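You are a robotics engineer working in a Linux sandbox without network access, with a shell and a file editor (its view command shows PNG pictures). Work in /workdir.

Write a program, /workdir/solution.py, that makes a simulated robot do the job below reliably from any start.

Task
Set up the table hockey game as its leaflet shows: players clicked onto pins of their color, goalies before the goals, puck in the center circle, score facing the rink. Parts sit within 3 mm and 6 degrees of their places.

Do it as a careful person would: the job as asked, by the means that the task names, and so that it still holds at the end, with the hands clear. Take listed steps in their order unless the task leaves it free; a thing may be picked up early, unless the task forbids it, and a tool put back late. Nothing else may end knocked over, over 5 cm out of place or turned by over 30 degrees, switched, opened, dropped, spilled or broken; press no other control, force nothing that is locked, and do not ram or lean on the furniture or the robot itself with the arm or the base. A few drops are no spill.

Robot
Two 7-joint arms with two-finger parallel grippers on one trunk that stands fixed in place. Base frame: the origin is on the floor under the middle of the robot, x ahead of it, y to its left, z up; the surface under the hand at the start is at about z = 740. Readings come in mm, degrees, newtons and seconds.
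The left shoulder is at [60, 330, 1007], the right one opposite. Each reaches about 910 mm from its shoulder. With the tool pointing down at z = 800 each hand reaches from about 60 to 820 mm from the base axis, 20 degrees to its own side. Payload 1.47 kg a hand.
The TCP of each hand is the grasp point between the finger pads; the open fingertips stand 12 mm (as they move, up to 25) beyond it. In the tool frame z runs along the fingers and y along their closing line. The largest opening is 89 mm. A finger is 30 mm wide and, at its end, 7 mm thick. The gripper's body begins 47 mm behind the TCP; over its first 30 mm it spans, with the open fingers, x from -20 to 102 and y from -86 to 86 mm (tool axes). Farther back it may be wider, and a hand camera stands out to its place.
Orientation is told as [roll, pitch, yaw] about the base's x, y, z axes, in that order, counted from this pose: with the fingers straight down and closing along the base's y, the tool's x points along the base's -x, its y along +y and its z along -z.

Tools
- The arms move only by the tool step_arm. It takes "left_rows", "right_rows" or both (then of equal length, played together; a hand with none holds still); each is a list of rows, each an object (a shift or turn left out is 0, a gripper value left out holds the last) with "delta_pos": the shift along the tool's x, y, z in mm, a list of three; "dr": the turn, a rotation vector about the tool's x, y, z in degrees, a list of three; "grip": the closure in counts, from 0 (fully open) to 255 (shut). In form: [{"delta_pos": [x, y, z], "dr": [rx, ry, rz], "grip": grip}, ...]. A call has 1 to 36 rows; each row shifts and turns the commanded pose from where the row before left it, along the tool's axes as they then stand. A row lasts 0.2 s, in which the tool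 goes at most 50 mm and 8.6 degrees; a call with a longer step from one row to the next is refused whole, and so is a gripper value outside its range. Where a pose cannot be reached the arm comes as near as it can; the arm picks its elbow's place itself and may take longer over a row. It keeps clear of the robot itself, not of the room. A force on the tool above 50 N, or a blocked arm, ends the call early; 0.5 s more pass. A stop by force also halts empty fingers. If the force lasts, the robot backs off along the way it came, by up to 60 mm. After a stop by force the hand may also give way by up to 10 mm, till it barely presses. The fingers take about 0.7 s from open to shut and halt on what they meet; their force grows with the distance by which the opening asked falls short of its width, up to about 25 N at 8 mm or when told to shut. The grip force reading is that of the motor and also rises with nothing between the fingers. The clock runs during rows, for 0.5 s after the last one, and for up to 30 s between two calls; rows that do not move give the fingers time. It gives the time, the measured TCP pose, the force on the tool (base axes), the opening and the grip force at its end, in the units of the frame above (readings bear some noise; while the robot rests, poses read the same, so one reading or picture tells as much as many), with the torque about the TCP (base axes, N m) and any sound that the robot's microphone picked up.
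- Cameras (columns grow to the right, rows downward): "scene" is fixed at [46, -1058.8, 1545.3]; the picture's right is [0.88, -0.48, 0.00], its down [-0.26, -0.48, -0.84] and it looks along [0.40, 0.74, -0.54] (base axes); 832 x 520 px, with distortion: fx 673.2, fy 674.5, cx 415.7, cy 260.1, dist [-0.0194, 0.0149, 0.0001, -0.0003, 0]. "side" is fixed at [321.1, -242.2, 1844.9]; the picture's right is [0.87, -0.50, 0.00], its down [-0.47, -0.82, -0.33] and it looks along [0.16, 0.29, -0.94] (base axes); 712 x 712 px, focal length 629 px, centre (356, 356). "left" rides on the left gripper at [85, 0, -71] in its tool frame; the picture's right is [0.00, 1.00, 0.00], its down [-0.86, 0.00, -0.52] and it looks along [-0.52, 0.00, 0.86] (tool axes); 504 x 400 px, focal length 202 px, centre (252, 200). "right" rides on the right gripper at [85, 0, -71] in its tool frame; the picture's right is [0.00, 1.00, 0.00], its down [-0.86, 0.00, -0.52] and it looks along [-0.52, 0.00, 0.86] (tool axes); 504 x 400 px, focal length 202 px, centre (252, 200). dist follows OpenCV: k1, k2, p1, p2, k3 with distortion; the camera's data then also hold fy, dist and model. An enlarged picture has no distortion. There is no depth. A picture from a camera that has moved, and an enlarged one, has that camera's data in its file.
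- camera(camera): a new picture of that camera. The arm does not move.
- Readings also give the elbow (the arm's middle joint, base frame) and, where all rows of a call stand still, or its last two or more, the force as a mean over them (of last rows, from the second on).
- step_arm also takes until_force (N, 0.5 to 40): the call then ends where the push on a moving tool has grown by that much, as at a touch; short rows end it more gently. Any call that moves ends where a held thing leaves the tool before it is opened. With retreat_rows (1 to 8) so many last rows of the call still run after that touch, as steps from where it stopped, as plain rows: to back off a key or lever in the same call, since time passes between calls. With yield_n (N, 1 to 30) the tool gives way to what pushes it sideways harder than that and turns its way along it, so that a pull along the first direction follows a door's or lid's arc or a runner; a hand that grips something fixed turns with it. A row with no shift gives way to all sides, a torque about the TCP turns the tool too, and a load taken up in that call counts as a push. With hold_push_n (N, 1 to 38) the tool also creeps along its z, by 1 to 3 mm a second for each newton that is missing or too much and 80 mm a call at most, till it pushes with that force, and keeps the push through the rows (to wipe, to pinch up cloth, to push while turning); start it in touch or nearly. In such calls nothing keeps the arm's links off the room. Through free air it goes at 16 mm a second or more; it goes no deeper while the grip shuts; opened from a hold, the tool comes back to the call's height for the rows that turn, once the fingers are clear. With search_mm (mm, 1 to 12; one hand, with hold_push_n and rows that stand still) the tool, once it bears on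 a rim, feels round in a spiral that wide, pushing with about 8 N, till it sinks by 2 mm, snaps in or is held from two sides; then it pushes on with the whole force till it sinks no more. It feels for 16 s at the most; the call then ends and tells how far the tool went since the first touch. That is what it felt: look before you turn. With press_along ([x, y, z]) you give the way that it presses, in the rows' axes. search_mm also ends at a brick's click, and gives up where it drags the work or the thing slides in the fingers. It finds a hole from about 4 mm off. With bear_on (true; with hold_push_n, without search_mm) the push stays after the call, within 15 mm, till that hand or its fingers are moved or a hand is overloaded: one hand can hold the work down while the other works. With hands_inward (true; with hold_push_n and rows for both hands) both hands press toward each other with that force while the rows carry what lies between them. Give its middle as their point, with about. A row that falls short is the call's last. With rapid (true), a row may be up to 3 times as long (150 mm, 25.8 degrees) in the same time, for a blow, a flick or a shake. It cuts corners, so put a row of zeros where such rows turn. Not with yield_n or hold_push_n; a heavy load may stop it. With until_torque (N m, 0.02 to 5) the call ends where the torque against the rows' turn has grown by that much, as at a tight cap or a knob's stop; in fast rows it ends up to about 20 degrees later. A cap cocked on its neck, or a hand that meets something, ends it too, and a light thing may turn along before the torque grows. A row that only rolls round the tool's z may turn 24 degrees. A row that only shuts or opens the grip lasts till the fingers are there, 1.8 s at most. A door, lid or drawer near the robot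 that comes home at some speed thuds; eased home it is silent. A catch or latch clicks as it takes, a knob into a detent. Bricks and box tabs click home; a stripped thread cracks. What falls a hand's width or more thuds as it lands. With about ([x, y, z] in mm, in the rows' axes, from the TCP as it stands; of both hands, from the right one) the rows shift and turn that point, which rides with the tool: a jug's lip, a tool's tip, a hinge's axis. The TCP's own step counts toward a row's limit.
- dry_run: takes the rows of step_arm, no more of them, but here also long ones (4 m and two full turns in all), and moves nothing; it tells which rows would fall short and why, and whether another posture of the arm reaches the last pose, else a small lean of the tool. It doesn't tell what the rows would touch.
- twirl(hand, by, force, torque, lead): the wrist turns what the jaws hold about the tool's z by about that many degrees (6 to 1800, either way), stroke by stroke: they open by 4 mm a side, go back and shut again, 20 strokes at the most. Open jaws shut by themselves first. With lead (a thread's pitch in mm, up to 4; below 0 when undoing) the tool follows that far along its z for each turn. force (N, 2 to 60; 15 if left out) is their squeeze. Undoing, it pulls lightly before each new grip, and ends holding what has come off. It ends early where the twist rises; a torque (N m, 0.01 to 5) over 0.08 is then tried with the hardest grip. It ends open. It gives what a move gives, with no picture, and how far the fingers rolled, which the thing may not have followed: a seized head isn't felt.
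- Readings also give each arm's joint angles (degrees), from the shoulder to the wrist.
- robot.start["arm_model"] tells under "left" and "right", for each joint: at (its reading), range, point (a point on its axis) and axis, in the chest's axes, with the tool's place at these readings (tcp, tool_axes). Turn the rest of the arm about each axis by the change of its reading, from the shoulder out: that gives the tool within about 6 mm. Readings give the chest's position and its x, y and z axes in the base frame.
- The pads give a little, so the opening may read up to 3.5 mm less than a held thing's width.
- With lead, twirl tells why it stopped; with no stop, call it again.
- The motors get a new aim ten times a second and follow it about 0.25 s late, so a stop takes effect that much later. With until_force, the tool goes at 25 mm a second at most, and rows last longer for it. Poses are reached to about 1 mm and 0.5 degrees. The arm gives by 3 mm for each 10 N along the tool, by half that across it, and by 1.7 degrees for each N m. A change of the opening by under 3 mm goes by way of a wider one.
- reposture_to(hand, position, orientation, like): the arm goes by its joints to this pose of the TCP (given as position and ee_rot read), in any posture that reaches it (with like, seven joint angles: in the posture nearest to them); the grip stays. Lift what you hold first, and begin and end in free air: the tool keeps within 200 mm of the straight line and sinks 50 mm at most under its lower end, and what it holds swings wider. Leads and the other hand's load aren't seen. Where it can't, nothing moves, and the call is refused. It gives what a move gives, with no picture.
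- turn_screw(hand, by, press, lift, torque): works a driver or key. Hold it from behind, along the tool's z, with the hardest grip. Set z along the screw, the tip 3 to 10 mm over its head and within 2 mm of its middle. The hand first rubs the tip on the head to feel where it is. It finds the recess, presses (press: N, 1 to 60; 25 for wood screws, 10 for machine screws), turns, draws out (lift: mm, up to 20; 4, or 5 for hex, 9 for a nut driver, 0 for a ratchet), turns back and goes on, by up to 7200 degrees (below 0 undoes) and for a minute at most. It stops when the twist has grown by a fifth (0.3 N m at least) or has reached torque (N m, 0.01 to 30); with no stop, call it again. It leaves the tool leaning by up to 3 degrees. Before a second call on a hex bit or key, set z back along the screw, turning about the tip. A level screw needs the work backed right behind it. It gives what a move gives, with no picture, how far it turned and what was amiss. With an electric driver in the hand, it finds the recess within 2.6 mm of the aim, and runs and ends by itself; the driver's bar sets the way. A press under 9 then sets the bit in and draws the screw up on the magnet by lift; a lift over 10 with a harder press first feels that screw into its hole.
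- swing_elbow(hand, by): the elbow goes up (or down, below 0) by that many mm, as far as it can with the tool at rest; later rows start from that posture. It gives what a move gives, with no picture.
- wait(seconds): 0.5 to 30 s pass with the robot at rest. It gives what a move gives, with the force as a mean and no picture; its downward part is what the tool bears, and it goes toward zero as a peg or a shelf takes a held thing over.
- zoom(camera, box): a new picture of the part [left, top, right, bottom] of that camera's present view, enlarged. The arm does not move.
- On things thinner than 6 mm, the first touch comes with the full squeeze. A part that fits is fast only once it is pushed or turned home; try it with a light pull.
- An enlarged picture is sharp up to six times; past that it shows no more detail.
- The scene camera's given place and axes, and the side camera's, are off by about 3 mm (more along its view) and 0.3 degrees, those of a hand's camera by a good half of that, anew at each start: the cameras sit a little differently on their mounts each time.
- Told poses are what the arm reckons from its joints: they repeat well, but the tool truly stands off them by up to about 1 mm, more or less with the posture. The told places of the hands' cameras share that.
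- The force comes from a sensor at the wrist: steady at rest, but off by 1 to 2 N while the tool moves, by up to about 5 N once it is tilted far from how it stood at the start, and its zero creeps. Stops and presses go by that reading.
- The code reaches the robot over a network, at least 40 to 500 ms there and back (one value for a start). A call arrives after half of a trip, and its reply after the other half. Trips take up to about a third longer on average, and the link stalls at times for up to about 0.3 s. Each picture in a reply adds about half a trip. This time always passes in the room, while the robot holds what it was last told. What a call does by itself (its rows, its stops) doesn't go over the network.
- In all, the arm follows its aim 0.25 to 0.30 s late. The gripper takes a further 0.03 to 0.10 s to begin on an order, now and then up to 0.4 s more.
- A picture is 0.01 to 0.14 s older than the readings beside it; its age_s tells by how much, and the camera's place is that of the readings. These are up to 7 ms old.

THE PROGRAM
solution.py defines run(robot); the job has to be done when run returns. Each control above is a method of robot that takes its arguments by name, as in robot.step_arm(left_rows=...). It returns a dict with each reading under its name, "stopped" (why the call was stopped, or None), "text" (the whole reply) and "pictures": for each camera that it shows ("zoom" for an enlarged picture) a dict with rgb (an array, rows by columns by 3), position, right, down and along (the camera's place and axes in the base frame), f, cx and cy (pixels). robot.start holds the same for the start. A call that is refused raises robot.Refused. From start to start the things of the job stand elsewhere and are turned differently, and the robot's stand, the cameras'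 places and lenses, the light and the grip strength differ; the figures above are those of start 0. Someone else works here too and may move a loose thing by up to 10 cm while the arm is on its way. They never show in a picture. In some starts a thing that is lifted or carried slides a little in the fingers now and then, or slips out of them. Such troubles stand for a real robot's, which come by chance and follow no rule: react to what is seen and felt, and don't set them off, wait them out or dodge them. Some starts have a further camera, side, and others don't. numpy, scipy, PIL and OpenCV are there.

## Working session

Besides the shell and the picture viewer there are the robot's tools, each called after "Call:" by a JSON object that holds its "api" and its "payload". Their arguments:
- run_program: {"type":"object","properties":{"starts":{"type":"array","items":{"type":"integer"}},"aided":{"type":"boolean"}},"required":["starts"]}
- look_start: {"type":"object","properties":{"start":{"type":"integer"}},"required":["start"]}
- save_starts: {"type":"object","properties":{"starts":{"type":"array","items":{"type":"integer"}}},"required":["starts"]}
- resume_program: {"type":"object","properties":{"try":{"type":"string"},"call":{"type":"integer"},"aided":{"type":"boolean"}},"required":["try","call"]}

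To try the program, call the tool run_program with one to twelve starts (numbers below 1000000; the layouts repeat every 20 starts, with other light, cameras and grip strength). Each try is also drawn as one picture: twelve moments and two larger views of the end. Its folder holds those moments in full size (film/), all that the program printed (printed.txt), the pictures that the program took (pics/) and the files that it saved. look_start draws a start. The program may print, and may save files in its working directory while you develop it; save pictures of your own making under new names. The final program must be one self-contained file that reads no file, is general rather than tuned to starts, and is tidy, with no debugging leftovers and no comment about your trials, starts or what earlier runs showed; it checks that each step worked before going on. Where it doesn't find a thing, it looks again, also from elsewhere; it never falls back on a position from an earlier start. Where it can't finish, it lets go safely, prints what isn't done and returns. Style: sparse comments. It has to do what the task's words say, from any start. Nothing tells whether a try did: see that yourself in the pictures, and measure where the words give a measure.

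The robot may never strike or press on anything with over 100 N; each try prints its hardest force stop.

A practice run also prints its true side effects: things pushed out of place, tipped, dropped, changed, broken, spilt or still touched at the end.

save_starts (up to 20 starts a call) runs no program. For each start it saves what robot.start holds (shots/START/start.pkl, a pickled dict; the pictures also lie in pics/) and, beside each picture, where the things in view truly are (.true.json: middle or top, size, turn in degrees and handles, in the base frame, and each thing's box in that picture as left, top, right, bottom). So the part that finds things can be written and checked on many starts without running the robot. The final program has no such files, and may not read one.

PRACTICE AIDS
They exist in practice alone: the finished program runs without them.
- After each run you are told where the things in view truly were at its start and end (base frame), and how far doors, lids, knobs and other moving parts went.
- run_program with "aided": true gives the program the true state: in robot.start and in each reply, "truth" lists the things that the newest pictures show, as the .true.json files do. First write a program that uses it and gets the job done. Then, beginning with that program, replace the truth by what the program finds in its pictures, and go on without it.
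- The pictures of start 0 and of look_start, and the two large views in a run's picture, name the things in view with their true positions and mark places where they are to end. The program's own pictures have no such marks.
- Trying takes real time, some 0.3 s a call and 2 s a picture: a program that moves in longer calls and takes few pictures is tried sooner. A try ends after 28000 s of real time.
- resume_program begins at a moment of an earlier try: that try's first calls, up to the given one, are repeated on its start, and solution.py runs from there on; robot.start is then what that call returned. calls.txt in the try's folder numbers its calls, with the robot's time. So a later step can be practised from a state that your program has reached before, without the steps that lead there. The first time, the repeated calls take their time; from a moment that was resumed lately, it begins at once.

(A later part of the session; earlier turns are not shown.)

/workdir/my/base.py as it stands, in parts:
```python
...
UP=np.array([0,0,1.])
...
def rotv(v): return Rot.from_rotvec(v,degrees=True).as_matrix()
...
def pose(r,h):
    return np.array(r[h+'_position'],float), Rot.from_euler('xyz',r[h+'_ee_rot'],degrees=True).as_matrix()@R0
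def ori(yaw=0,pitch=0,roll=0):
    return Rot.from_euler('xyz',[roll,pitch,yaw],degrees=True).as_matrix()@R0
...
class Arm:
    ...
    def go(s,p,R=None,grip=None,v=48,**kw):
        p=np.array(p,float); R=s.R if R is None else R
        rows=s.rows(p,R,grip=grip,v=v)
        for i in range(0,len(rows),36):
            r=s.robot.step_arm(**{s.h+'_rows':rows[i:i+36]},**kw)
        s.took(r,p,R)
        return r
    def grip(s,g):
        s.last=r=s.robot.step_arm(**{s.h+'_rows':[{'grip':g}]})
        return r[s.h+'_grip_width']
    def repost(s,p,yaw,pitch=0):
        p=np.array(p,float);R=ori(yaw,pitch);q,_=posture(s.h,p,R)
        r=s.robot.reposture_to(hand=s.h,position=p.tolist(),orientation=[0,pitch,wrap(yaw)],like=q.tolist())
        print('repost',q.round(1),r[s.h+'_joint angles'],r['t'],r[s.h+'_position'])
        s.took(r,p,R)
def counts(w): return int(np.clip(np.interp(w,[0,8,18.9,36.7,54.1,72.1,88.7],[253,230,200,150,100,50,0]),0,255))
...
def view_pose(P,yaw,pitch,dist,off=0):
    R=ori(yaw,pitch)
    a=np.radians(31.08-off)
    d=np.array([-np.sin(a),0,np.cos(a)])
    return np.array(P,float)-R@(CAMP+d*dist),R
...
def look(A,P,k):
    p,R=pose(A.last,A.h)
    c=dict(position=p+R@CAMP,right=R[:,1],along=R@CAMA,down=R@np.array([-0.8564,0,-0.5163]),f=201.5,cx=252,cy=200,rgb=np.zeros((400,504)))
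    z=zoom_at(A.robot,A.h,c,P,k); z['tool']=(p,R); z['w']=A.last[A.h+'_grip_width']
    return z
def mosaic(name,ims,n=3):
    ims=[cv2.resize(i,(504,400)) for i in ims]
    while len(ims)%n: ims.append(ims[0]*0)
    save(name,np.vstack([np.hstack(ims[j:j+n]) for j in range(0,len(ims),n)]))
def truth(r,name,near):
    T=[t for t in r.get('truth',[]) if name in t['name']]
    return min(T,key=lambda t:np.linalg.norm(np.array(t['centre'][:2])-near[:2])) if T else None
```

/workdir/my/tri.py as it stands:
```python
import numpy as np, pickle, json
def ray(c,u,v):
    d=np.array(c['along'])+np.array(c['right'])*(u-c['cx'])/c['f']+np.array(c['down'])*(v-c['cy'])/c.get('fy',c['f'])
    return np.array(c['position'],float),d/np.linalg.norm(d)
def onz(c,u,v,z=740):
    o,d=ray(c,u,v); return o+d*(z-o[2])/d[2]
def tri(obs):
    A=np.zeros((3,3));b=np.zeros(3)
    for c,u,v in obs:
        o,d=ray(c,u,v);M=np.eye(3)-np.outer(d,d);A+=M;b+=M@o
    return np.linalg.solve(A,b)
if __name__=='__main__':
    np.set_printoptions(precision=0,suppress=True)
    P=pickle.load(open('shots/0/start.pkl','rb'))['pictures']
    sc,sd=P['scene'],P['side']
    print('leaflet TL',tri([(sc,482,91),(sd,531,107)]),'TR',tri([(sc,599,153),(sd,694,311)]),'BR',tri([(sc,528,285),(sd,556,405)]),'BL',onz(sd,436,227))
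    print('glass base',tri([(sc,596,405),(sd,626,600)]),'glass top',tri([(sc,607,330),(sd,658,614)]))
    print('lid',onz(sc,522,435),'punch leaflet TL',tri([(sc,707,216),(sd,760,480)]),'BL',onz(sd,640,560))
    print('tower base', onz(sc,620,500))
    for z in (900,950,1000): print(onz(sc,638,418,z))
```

View /workdir/runs/010_start1/r.png

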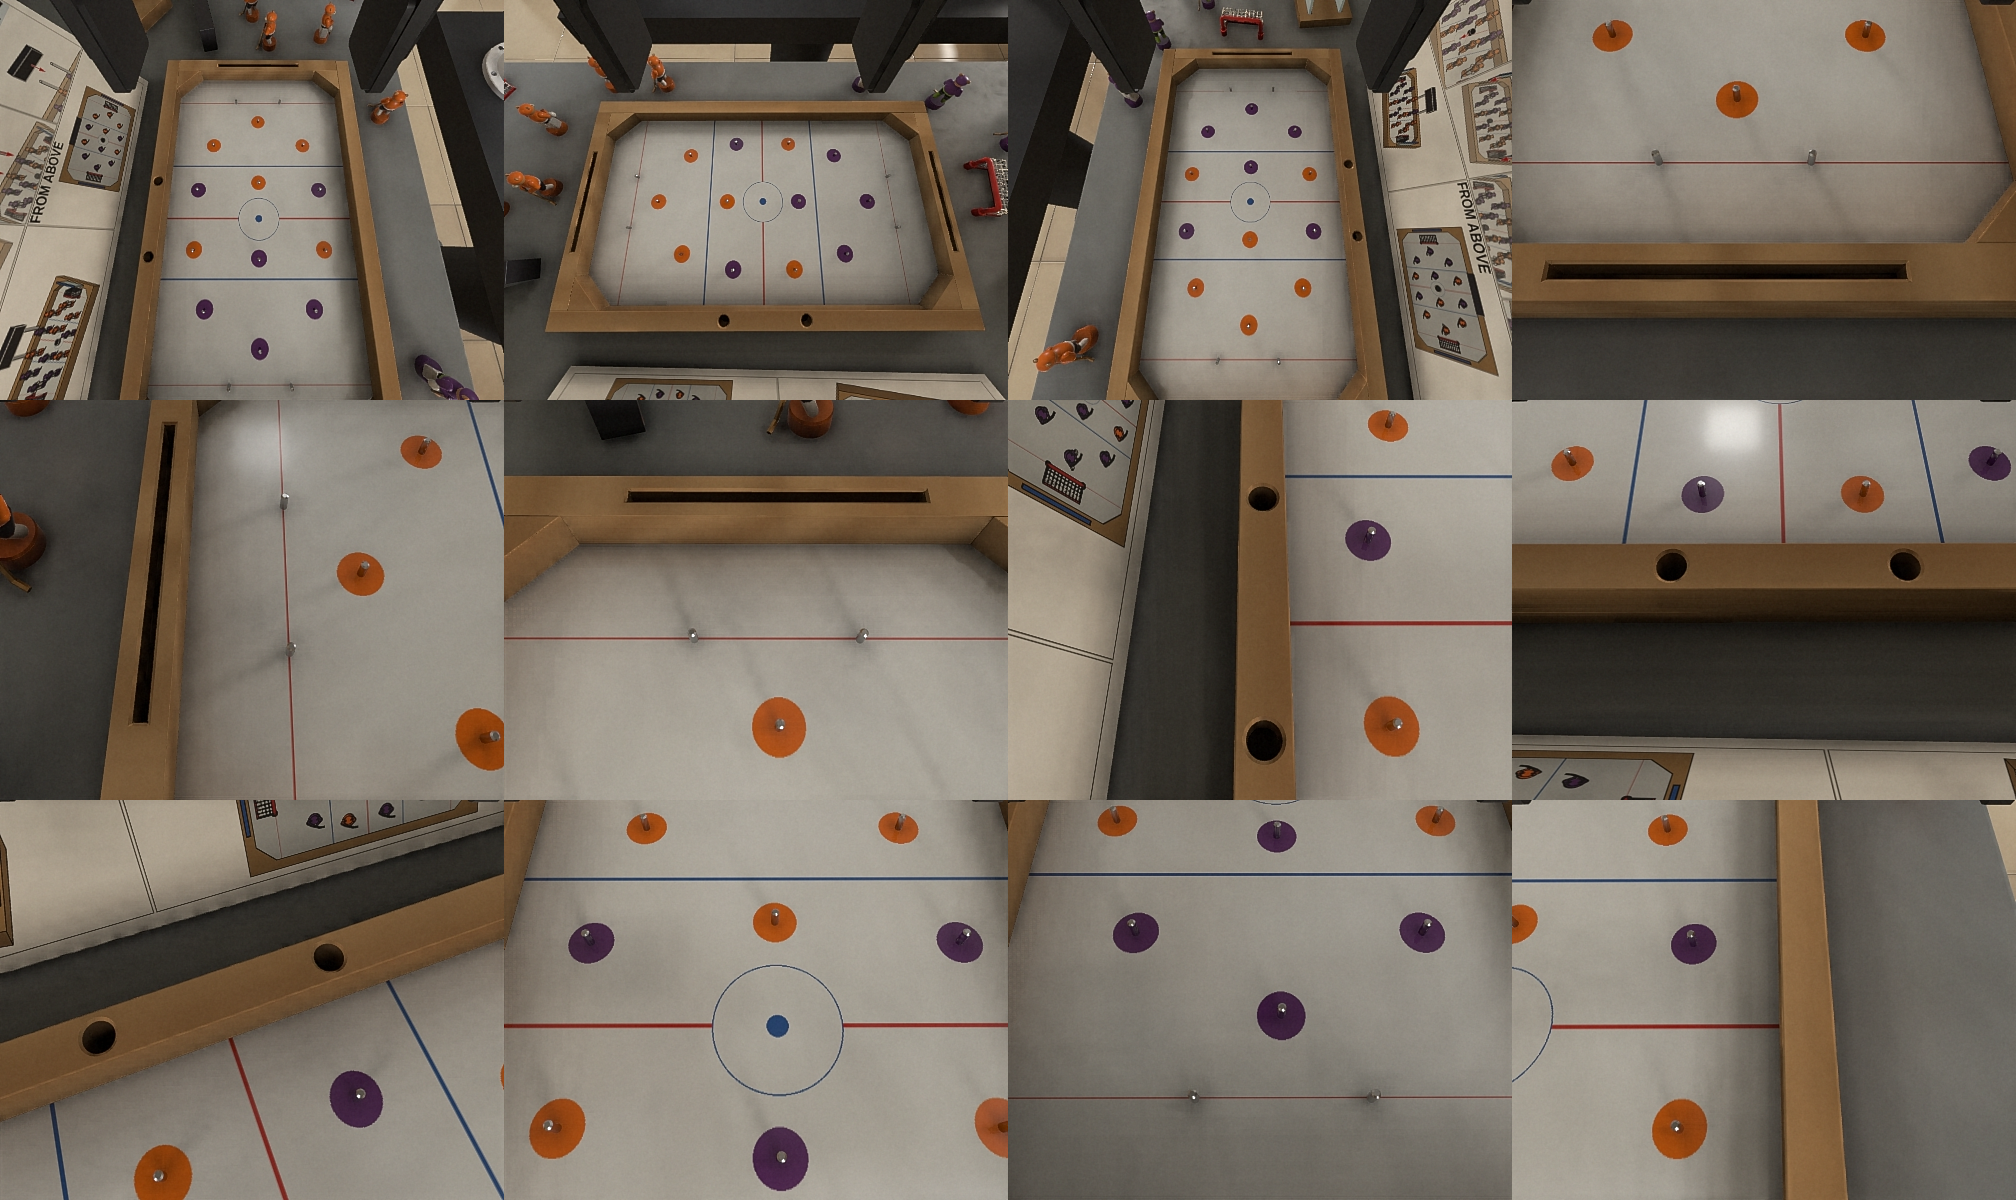

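View /workdir/runs/010_start1/h.png

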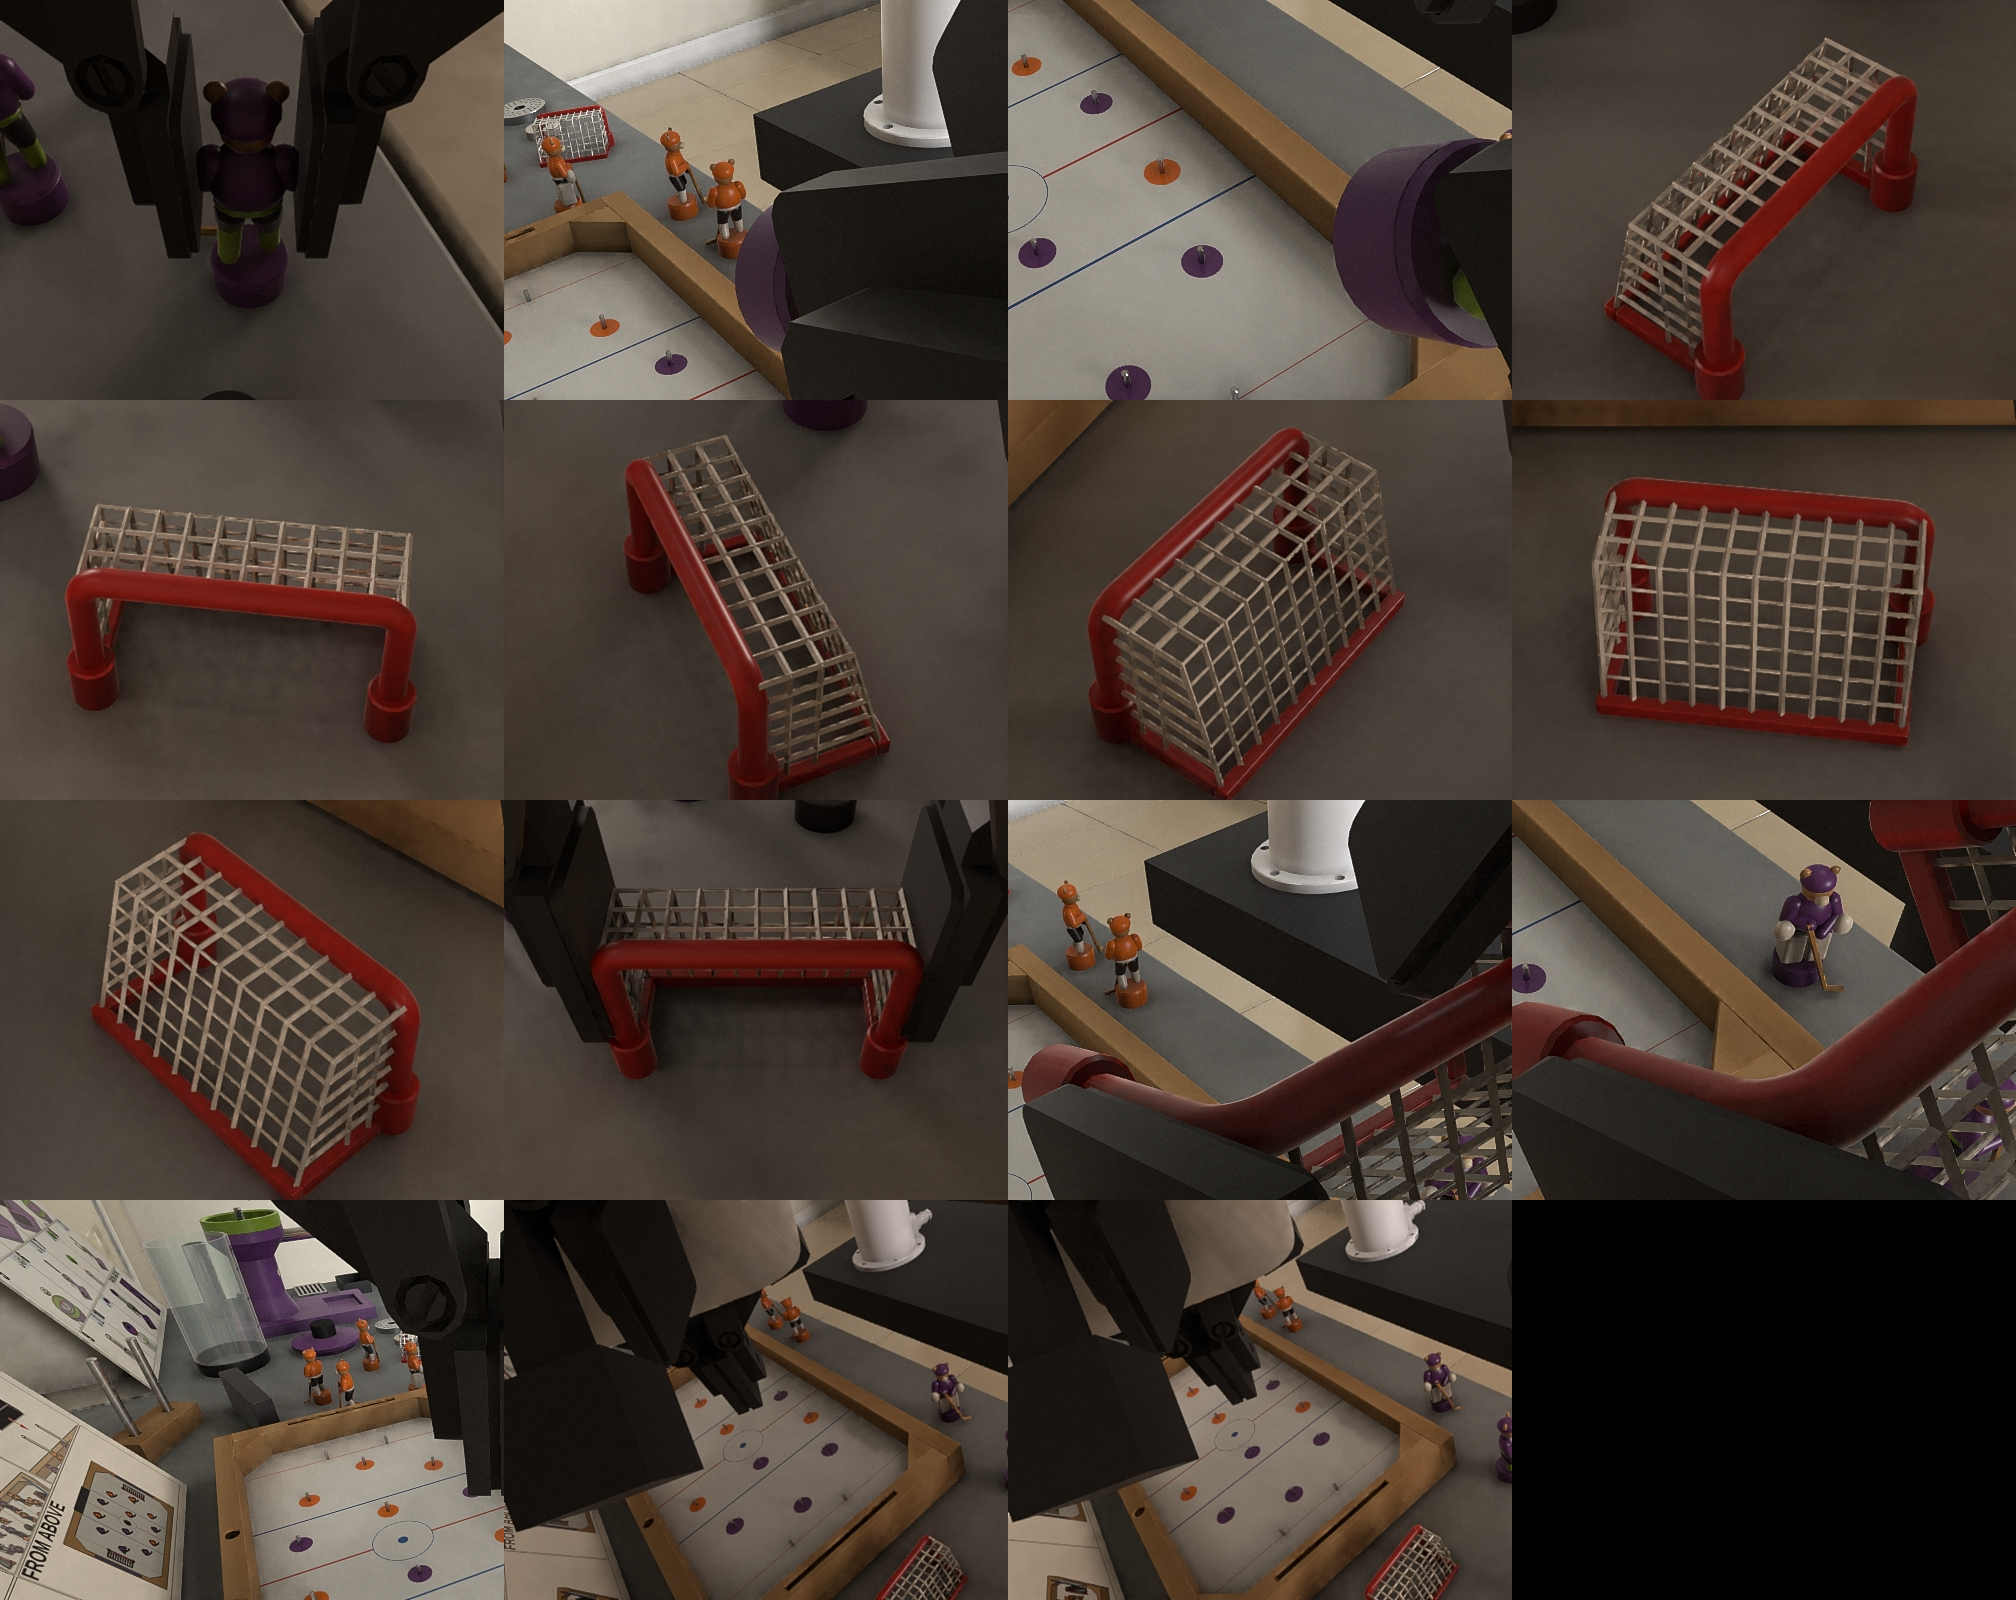

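```bash
cd /workdir && cat my/base.py > solution.py; cat >> solution.py <<'E'
def run(robot):
    R=Arm(robot,'right'); L=Arm(robot,'left')
    T=robot.start
    out={}; ims=[]
    def shot(name,A,P,k):
        z=look(A,P,k); z['other']=pose((L if A is R else R).last,(L if A is R else R).h); out[name]=z; ims.append(z['rgb'][::-1,::-1])
    R.repost([450,-250,1000],90)
    L.repost([400,350,1000],180)
    def show(A,B,name,c,yaw,z,w0,reach):
        A.go([*c,930],ori(yaw),grip=counts(w0)); A.go([*c,z],v=25); w=A.grip(255); print(name,'w',w)
        shot(name+'hand',A,[*c,z-20],2.5)
        A.go([*c,930],v=30)
        s=A.sg
        A.go([450,-120*s,980],ori(-90*s,65))
        p,Rm=pose(A.last,A.h); P=p+Rm[:,2]*reach
        B.go(*view_pose(P,-90*s,-38,230,-15))
        shot(name+'under',B,P,6 if name!='board' else 3)
        A.go([450,-120*s,980],ori(-90*s,40))
        p,Rm=pose(A.last,A.h); P=p+Rm[:,2]*reach
        shot(name+'under2',B,P,6 if name!='board' else 3)
        B.go([450,250*s,1000],ori(-90*s,-35))
        A.go([*c,930],ori(yaw)); A.go([*c,z+0.5],v=20); A.grip(counts(w0)); A.go([*c,930])
    t=truth(T,'purple toy skater',np.array([440,274.])); yaw=t['yaw']
    c=np.array(t['centre'][:2])+rotv(UP*yaw)[:2,:2]@[-3.3,4.5]
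    show(L,R,'sk',c,yaw+270,795,50,55)
    t=truth(T,'toy goal',np.array([454,161.]))
    show(L,R,'goal',np.array(t['centre'][:2]),83,770,88.7,25)
    L.go([450,250,1000],ori(270,-35))
    t=truth(T,'toy scoreboard',np.array([558,-437.]))
    show(R,L,'board',np.array(t['centre'][:2]),-76,787,50,45)
    mosaic('h.png',ims,3); ims.clear()
    pickle.dump(out,open('out.pkl','wb'))
E
cat > my/rinkm.py <<'E'
import sys; sys.path.insert(0,'my')
from tri import *
import cv2
np.set_printoptions(precision=2,suppress=True)
o=pickle.load(open('runs/010_start1/out.pkl','rb'))
names=['rink0','rink1','rink2']+['det%d'%i for i in range(9)]
def ob(i,x,y): return (o[names[i]],503.5-(x%504)-0.0,399.5-(y%400))
def T(*a): return tri([ob((y//400)*4+x//504,x,y) for x,y in a])
c=T((258.5,218),(762.5,201),(1250,201.5),(777.5,1026)) if 0 else None
def T(*a): return tri([ob(int(y//400)*4+int(x//504),x,y) for x,y in a])
c=T((258.5,218),(762.5,201),(1250,201.5),(777.5,1026)); print('centre',c)
h1=T((158,181),(723.5,320.5),(1356.5,236),(1263,498),(1671,565),(329,957)); h2=T((148,257),(806,320),(1348,164),(1264,739),(1905,565),(98,1037))
print(h1,h2,np.linalg.norm(h1-h2))
ex=(h1-h2);ex[2]=0;ex/=np.linalg.norm(ex); ey=np.cross([0,0,1],ex)
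def loc(P): d=P-c; return np.array([d@ex,d@ey,P[2]-740])
print('yaw',np.degrees(np.arctan2(ex[1],ex[0])),loc(h1),loc(h2))
print('goalie pin top',loc(T((1737,88),(364,565),(780,724))))
print('goal pin top',loc(T((1655.5,152),(284,497),(863,634))),loc(T((1811,152),(292,648),(693,635))))
# orthophotos
for z,nm in ((c[2],'floor'),(h1[2],'top')):
    X,Y=np.meshgrid(np.arange(-240,240,0.25),np.arange(150,-150,-0.25))
    P=c+X[...,None]*ex+Y[...,None]*ey;P[...,2]=z
    acc=np.zeros(X.shape+(3,));W=np.zeros(X.shape)
    for n in names:
        k=o[n];d=P-k['position'];zz=d@k['along'];u=k['cx']+k['f']*(d@k['right'])/zz-.5;v=k['cy']+k['f']*(d@k['down'])/zz-.5
        im=cv2.remap(k['rgb'],u.astype('f'),v.astype('f'),1);w=((u>0)&(u<503)&(v>0)&(v<399))*(k['f']/zz)**4
        acc+=im*w[...,None];W+=w
    im=(acc/(W[...,None]+1e-9)).astype('u1')
    for x in range(-240,241,20): cv2.line(im,(int((x+240)*4),0),(int((x+240)*4),1200),(0,255,255),1); cv2.putText(im,str(x),(int((x+240)*4)+2,15),0,.5,(255,255,0))
    for y in range(-140,141,20): cv2.line(im,(0,int((150-y)*4)),(1920,int((150-y)*4)),(0,255,255),1); cv2.putText(im,str(y),(2,int((150-y)*4)-2),0,.5,(255,255,0))
    cv2.imwrite(f'my/{nm}.png',im[...,::-1])
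E
python3 my/rinkm.py
```

```text
centre [ 470.89 -120.03  751.29]
[ 588.22 -160.13  779.85] [588.33 -78.6  780.18] 81.53141610381346
yaw -90.07925513162098 [ 39.94 117.38  39.85] [-41.59 117.38  40.18]
goalie pin top [124.66  -0.02  24.36]
goal pin top [154.19 -30.7   24.11] [153.69  30.4   23.29]
```

Call:
{"api": "run_program", "payload": {"starts": [1], "aided": true}}

```text
start 1: the program ran to its end; ended at 96 s after 48 calls; force stops 0; side effects: none; picture: runs/011_start1/film.png
truly, at the start (base frame, mm): toy goal middle [454.0, 161.0, 759.0], turned -97.0 degrees; end screen middle [608.0, 241.0, 778.0], turned -85.0 degrees; scoreboard post middle [646.0, -468.0, 795.0], turned -123.0 degrees; toy goal middle [320.0, -517.0, 759.0], turned -119.0 degrees; end screen middle [558.0, 237.0, 778.0], turned -85.0 degrees; scoreboard post middle [677.0, -422.0, 795.0], turned -123.0 degrees; toy scoreboard middle [558.0, -437.0, 763.0], turned -76.0 degrees; toy puck middle [491.0, 256.0, 745.0], turned 79.0 degrees; purple toy goalie middle [298.0, 31.0, 772.0], turned 154.0 degrees; purple toy skater middle [440.0, 274.0, 772.0], turned -108.0 degrees; purple toy skater middle [690.0, 186.0, 772.0], turned -177.0 degrees; purple toy skater middle [389.0, 216.0, 772.0], turned -89.0 degrees; purple toy skater middle [340.0, 264.0, 772.0], turned 26.0 degrees; purple toy skater middle [324.0, 133.0, 772.0], turned -151.0 degrees; orange toy goalie middle [364.0, -406.0, 772.0], turned -94.0 degrees; orange toy skater middle [455.0, -388.0, 772.0], turned 70.0 degrees
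truly, at the end (base frame, mm): toy goal middle [454.0, 161.0, 759.0], turned -97.0 degrees; end screen middle [608.0, 241.0, 778.0], turned -85.0 degrees; scoreboard post middle [646.0, -468.0, 795.0], turned -123.0 degrees; toy goal middle [320.0, -517.0, 759.0], turned -119.0 degrees; end screen middle [558.0, 237.0, 778.0], turned -85.0 degrees; scoreboard post middle [677.0, -422.0, 795.0], turned -123.0 degrees; toy scoreboard middle [557.0, -437.0, 763.0], turned -76.0 degrees; toy puck middle [491.0, 256.0, 745.0], turned 79.0 degrees; purple toy goalie middle [298.0, 31.0, 772.0], turned 154.0 degrees; purple toy skater middle [441.0, 275.0, 772.0], turned -108.0 degrees; purple toy skater middle [690.0, 186.0, 772.0], turned -177.0 degrees; purple toy skater middle [389.0, 216.0, 772.0], turned -89.0 degrees; purple toy skater middle [340.0, 264.0, 772.0], turned 26.0 degrees; purple toy skater middle [324.0, 133.0, 772.0], turned -151.0 degrees; orange toy goalie middle [364.0, -406.0, 772.0], turned -94.0 degrees; orange toy skater middle [455.0, -388.0, 772.0], turned 70.0 degrees
repost [ 11.6 -14.9   0.  126.9   0.   67.9 101.6] [11.1, -15.1, 0.5, 127.2, 0.1, 67.7, 101.4] 5.6 [449.8, -250.1, 1000.1]
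repost [ -3.4 -26.5   0.  136.7  -0.   69.7  -3.4] [-2.4, -26.5, -0.9, 136.8, -0.4, 69.7, -3.1] 9.1 [399.8, 350.3, 999.9]
sk w 23.9
goal w 65.1
board w 22.1
```

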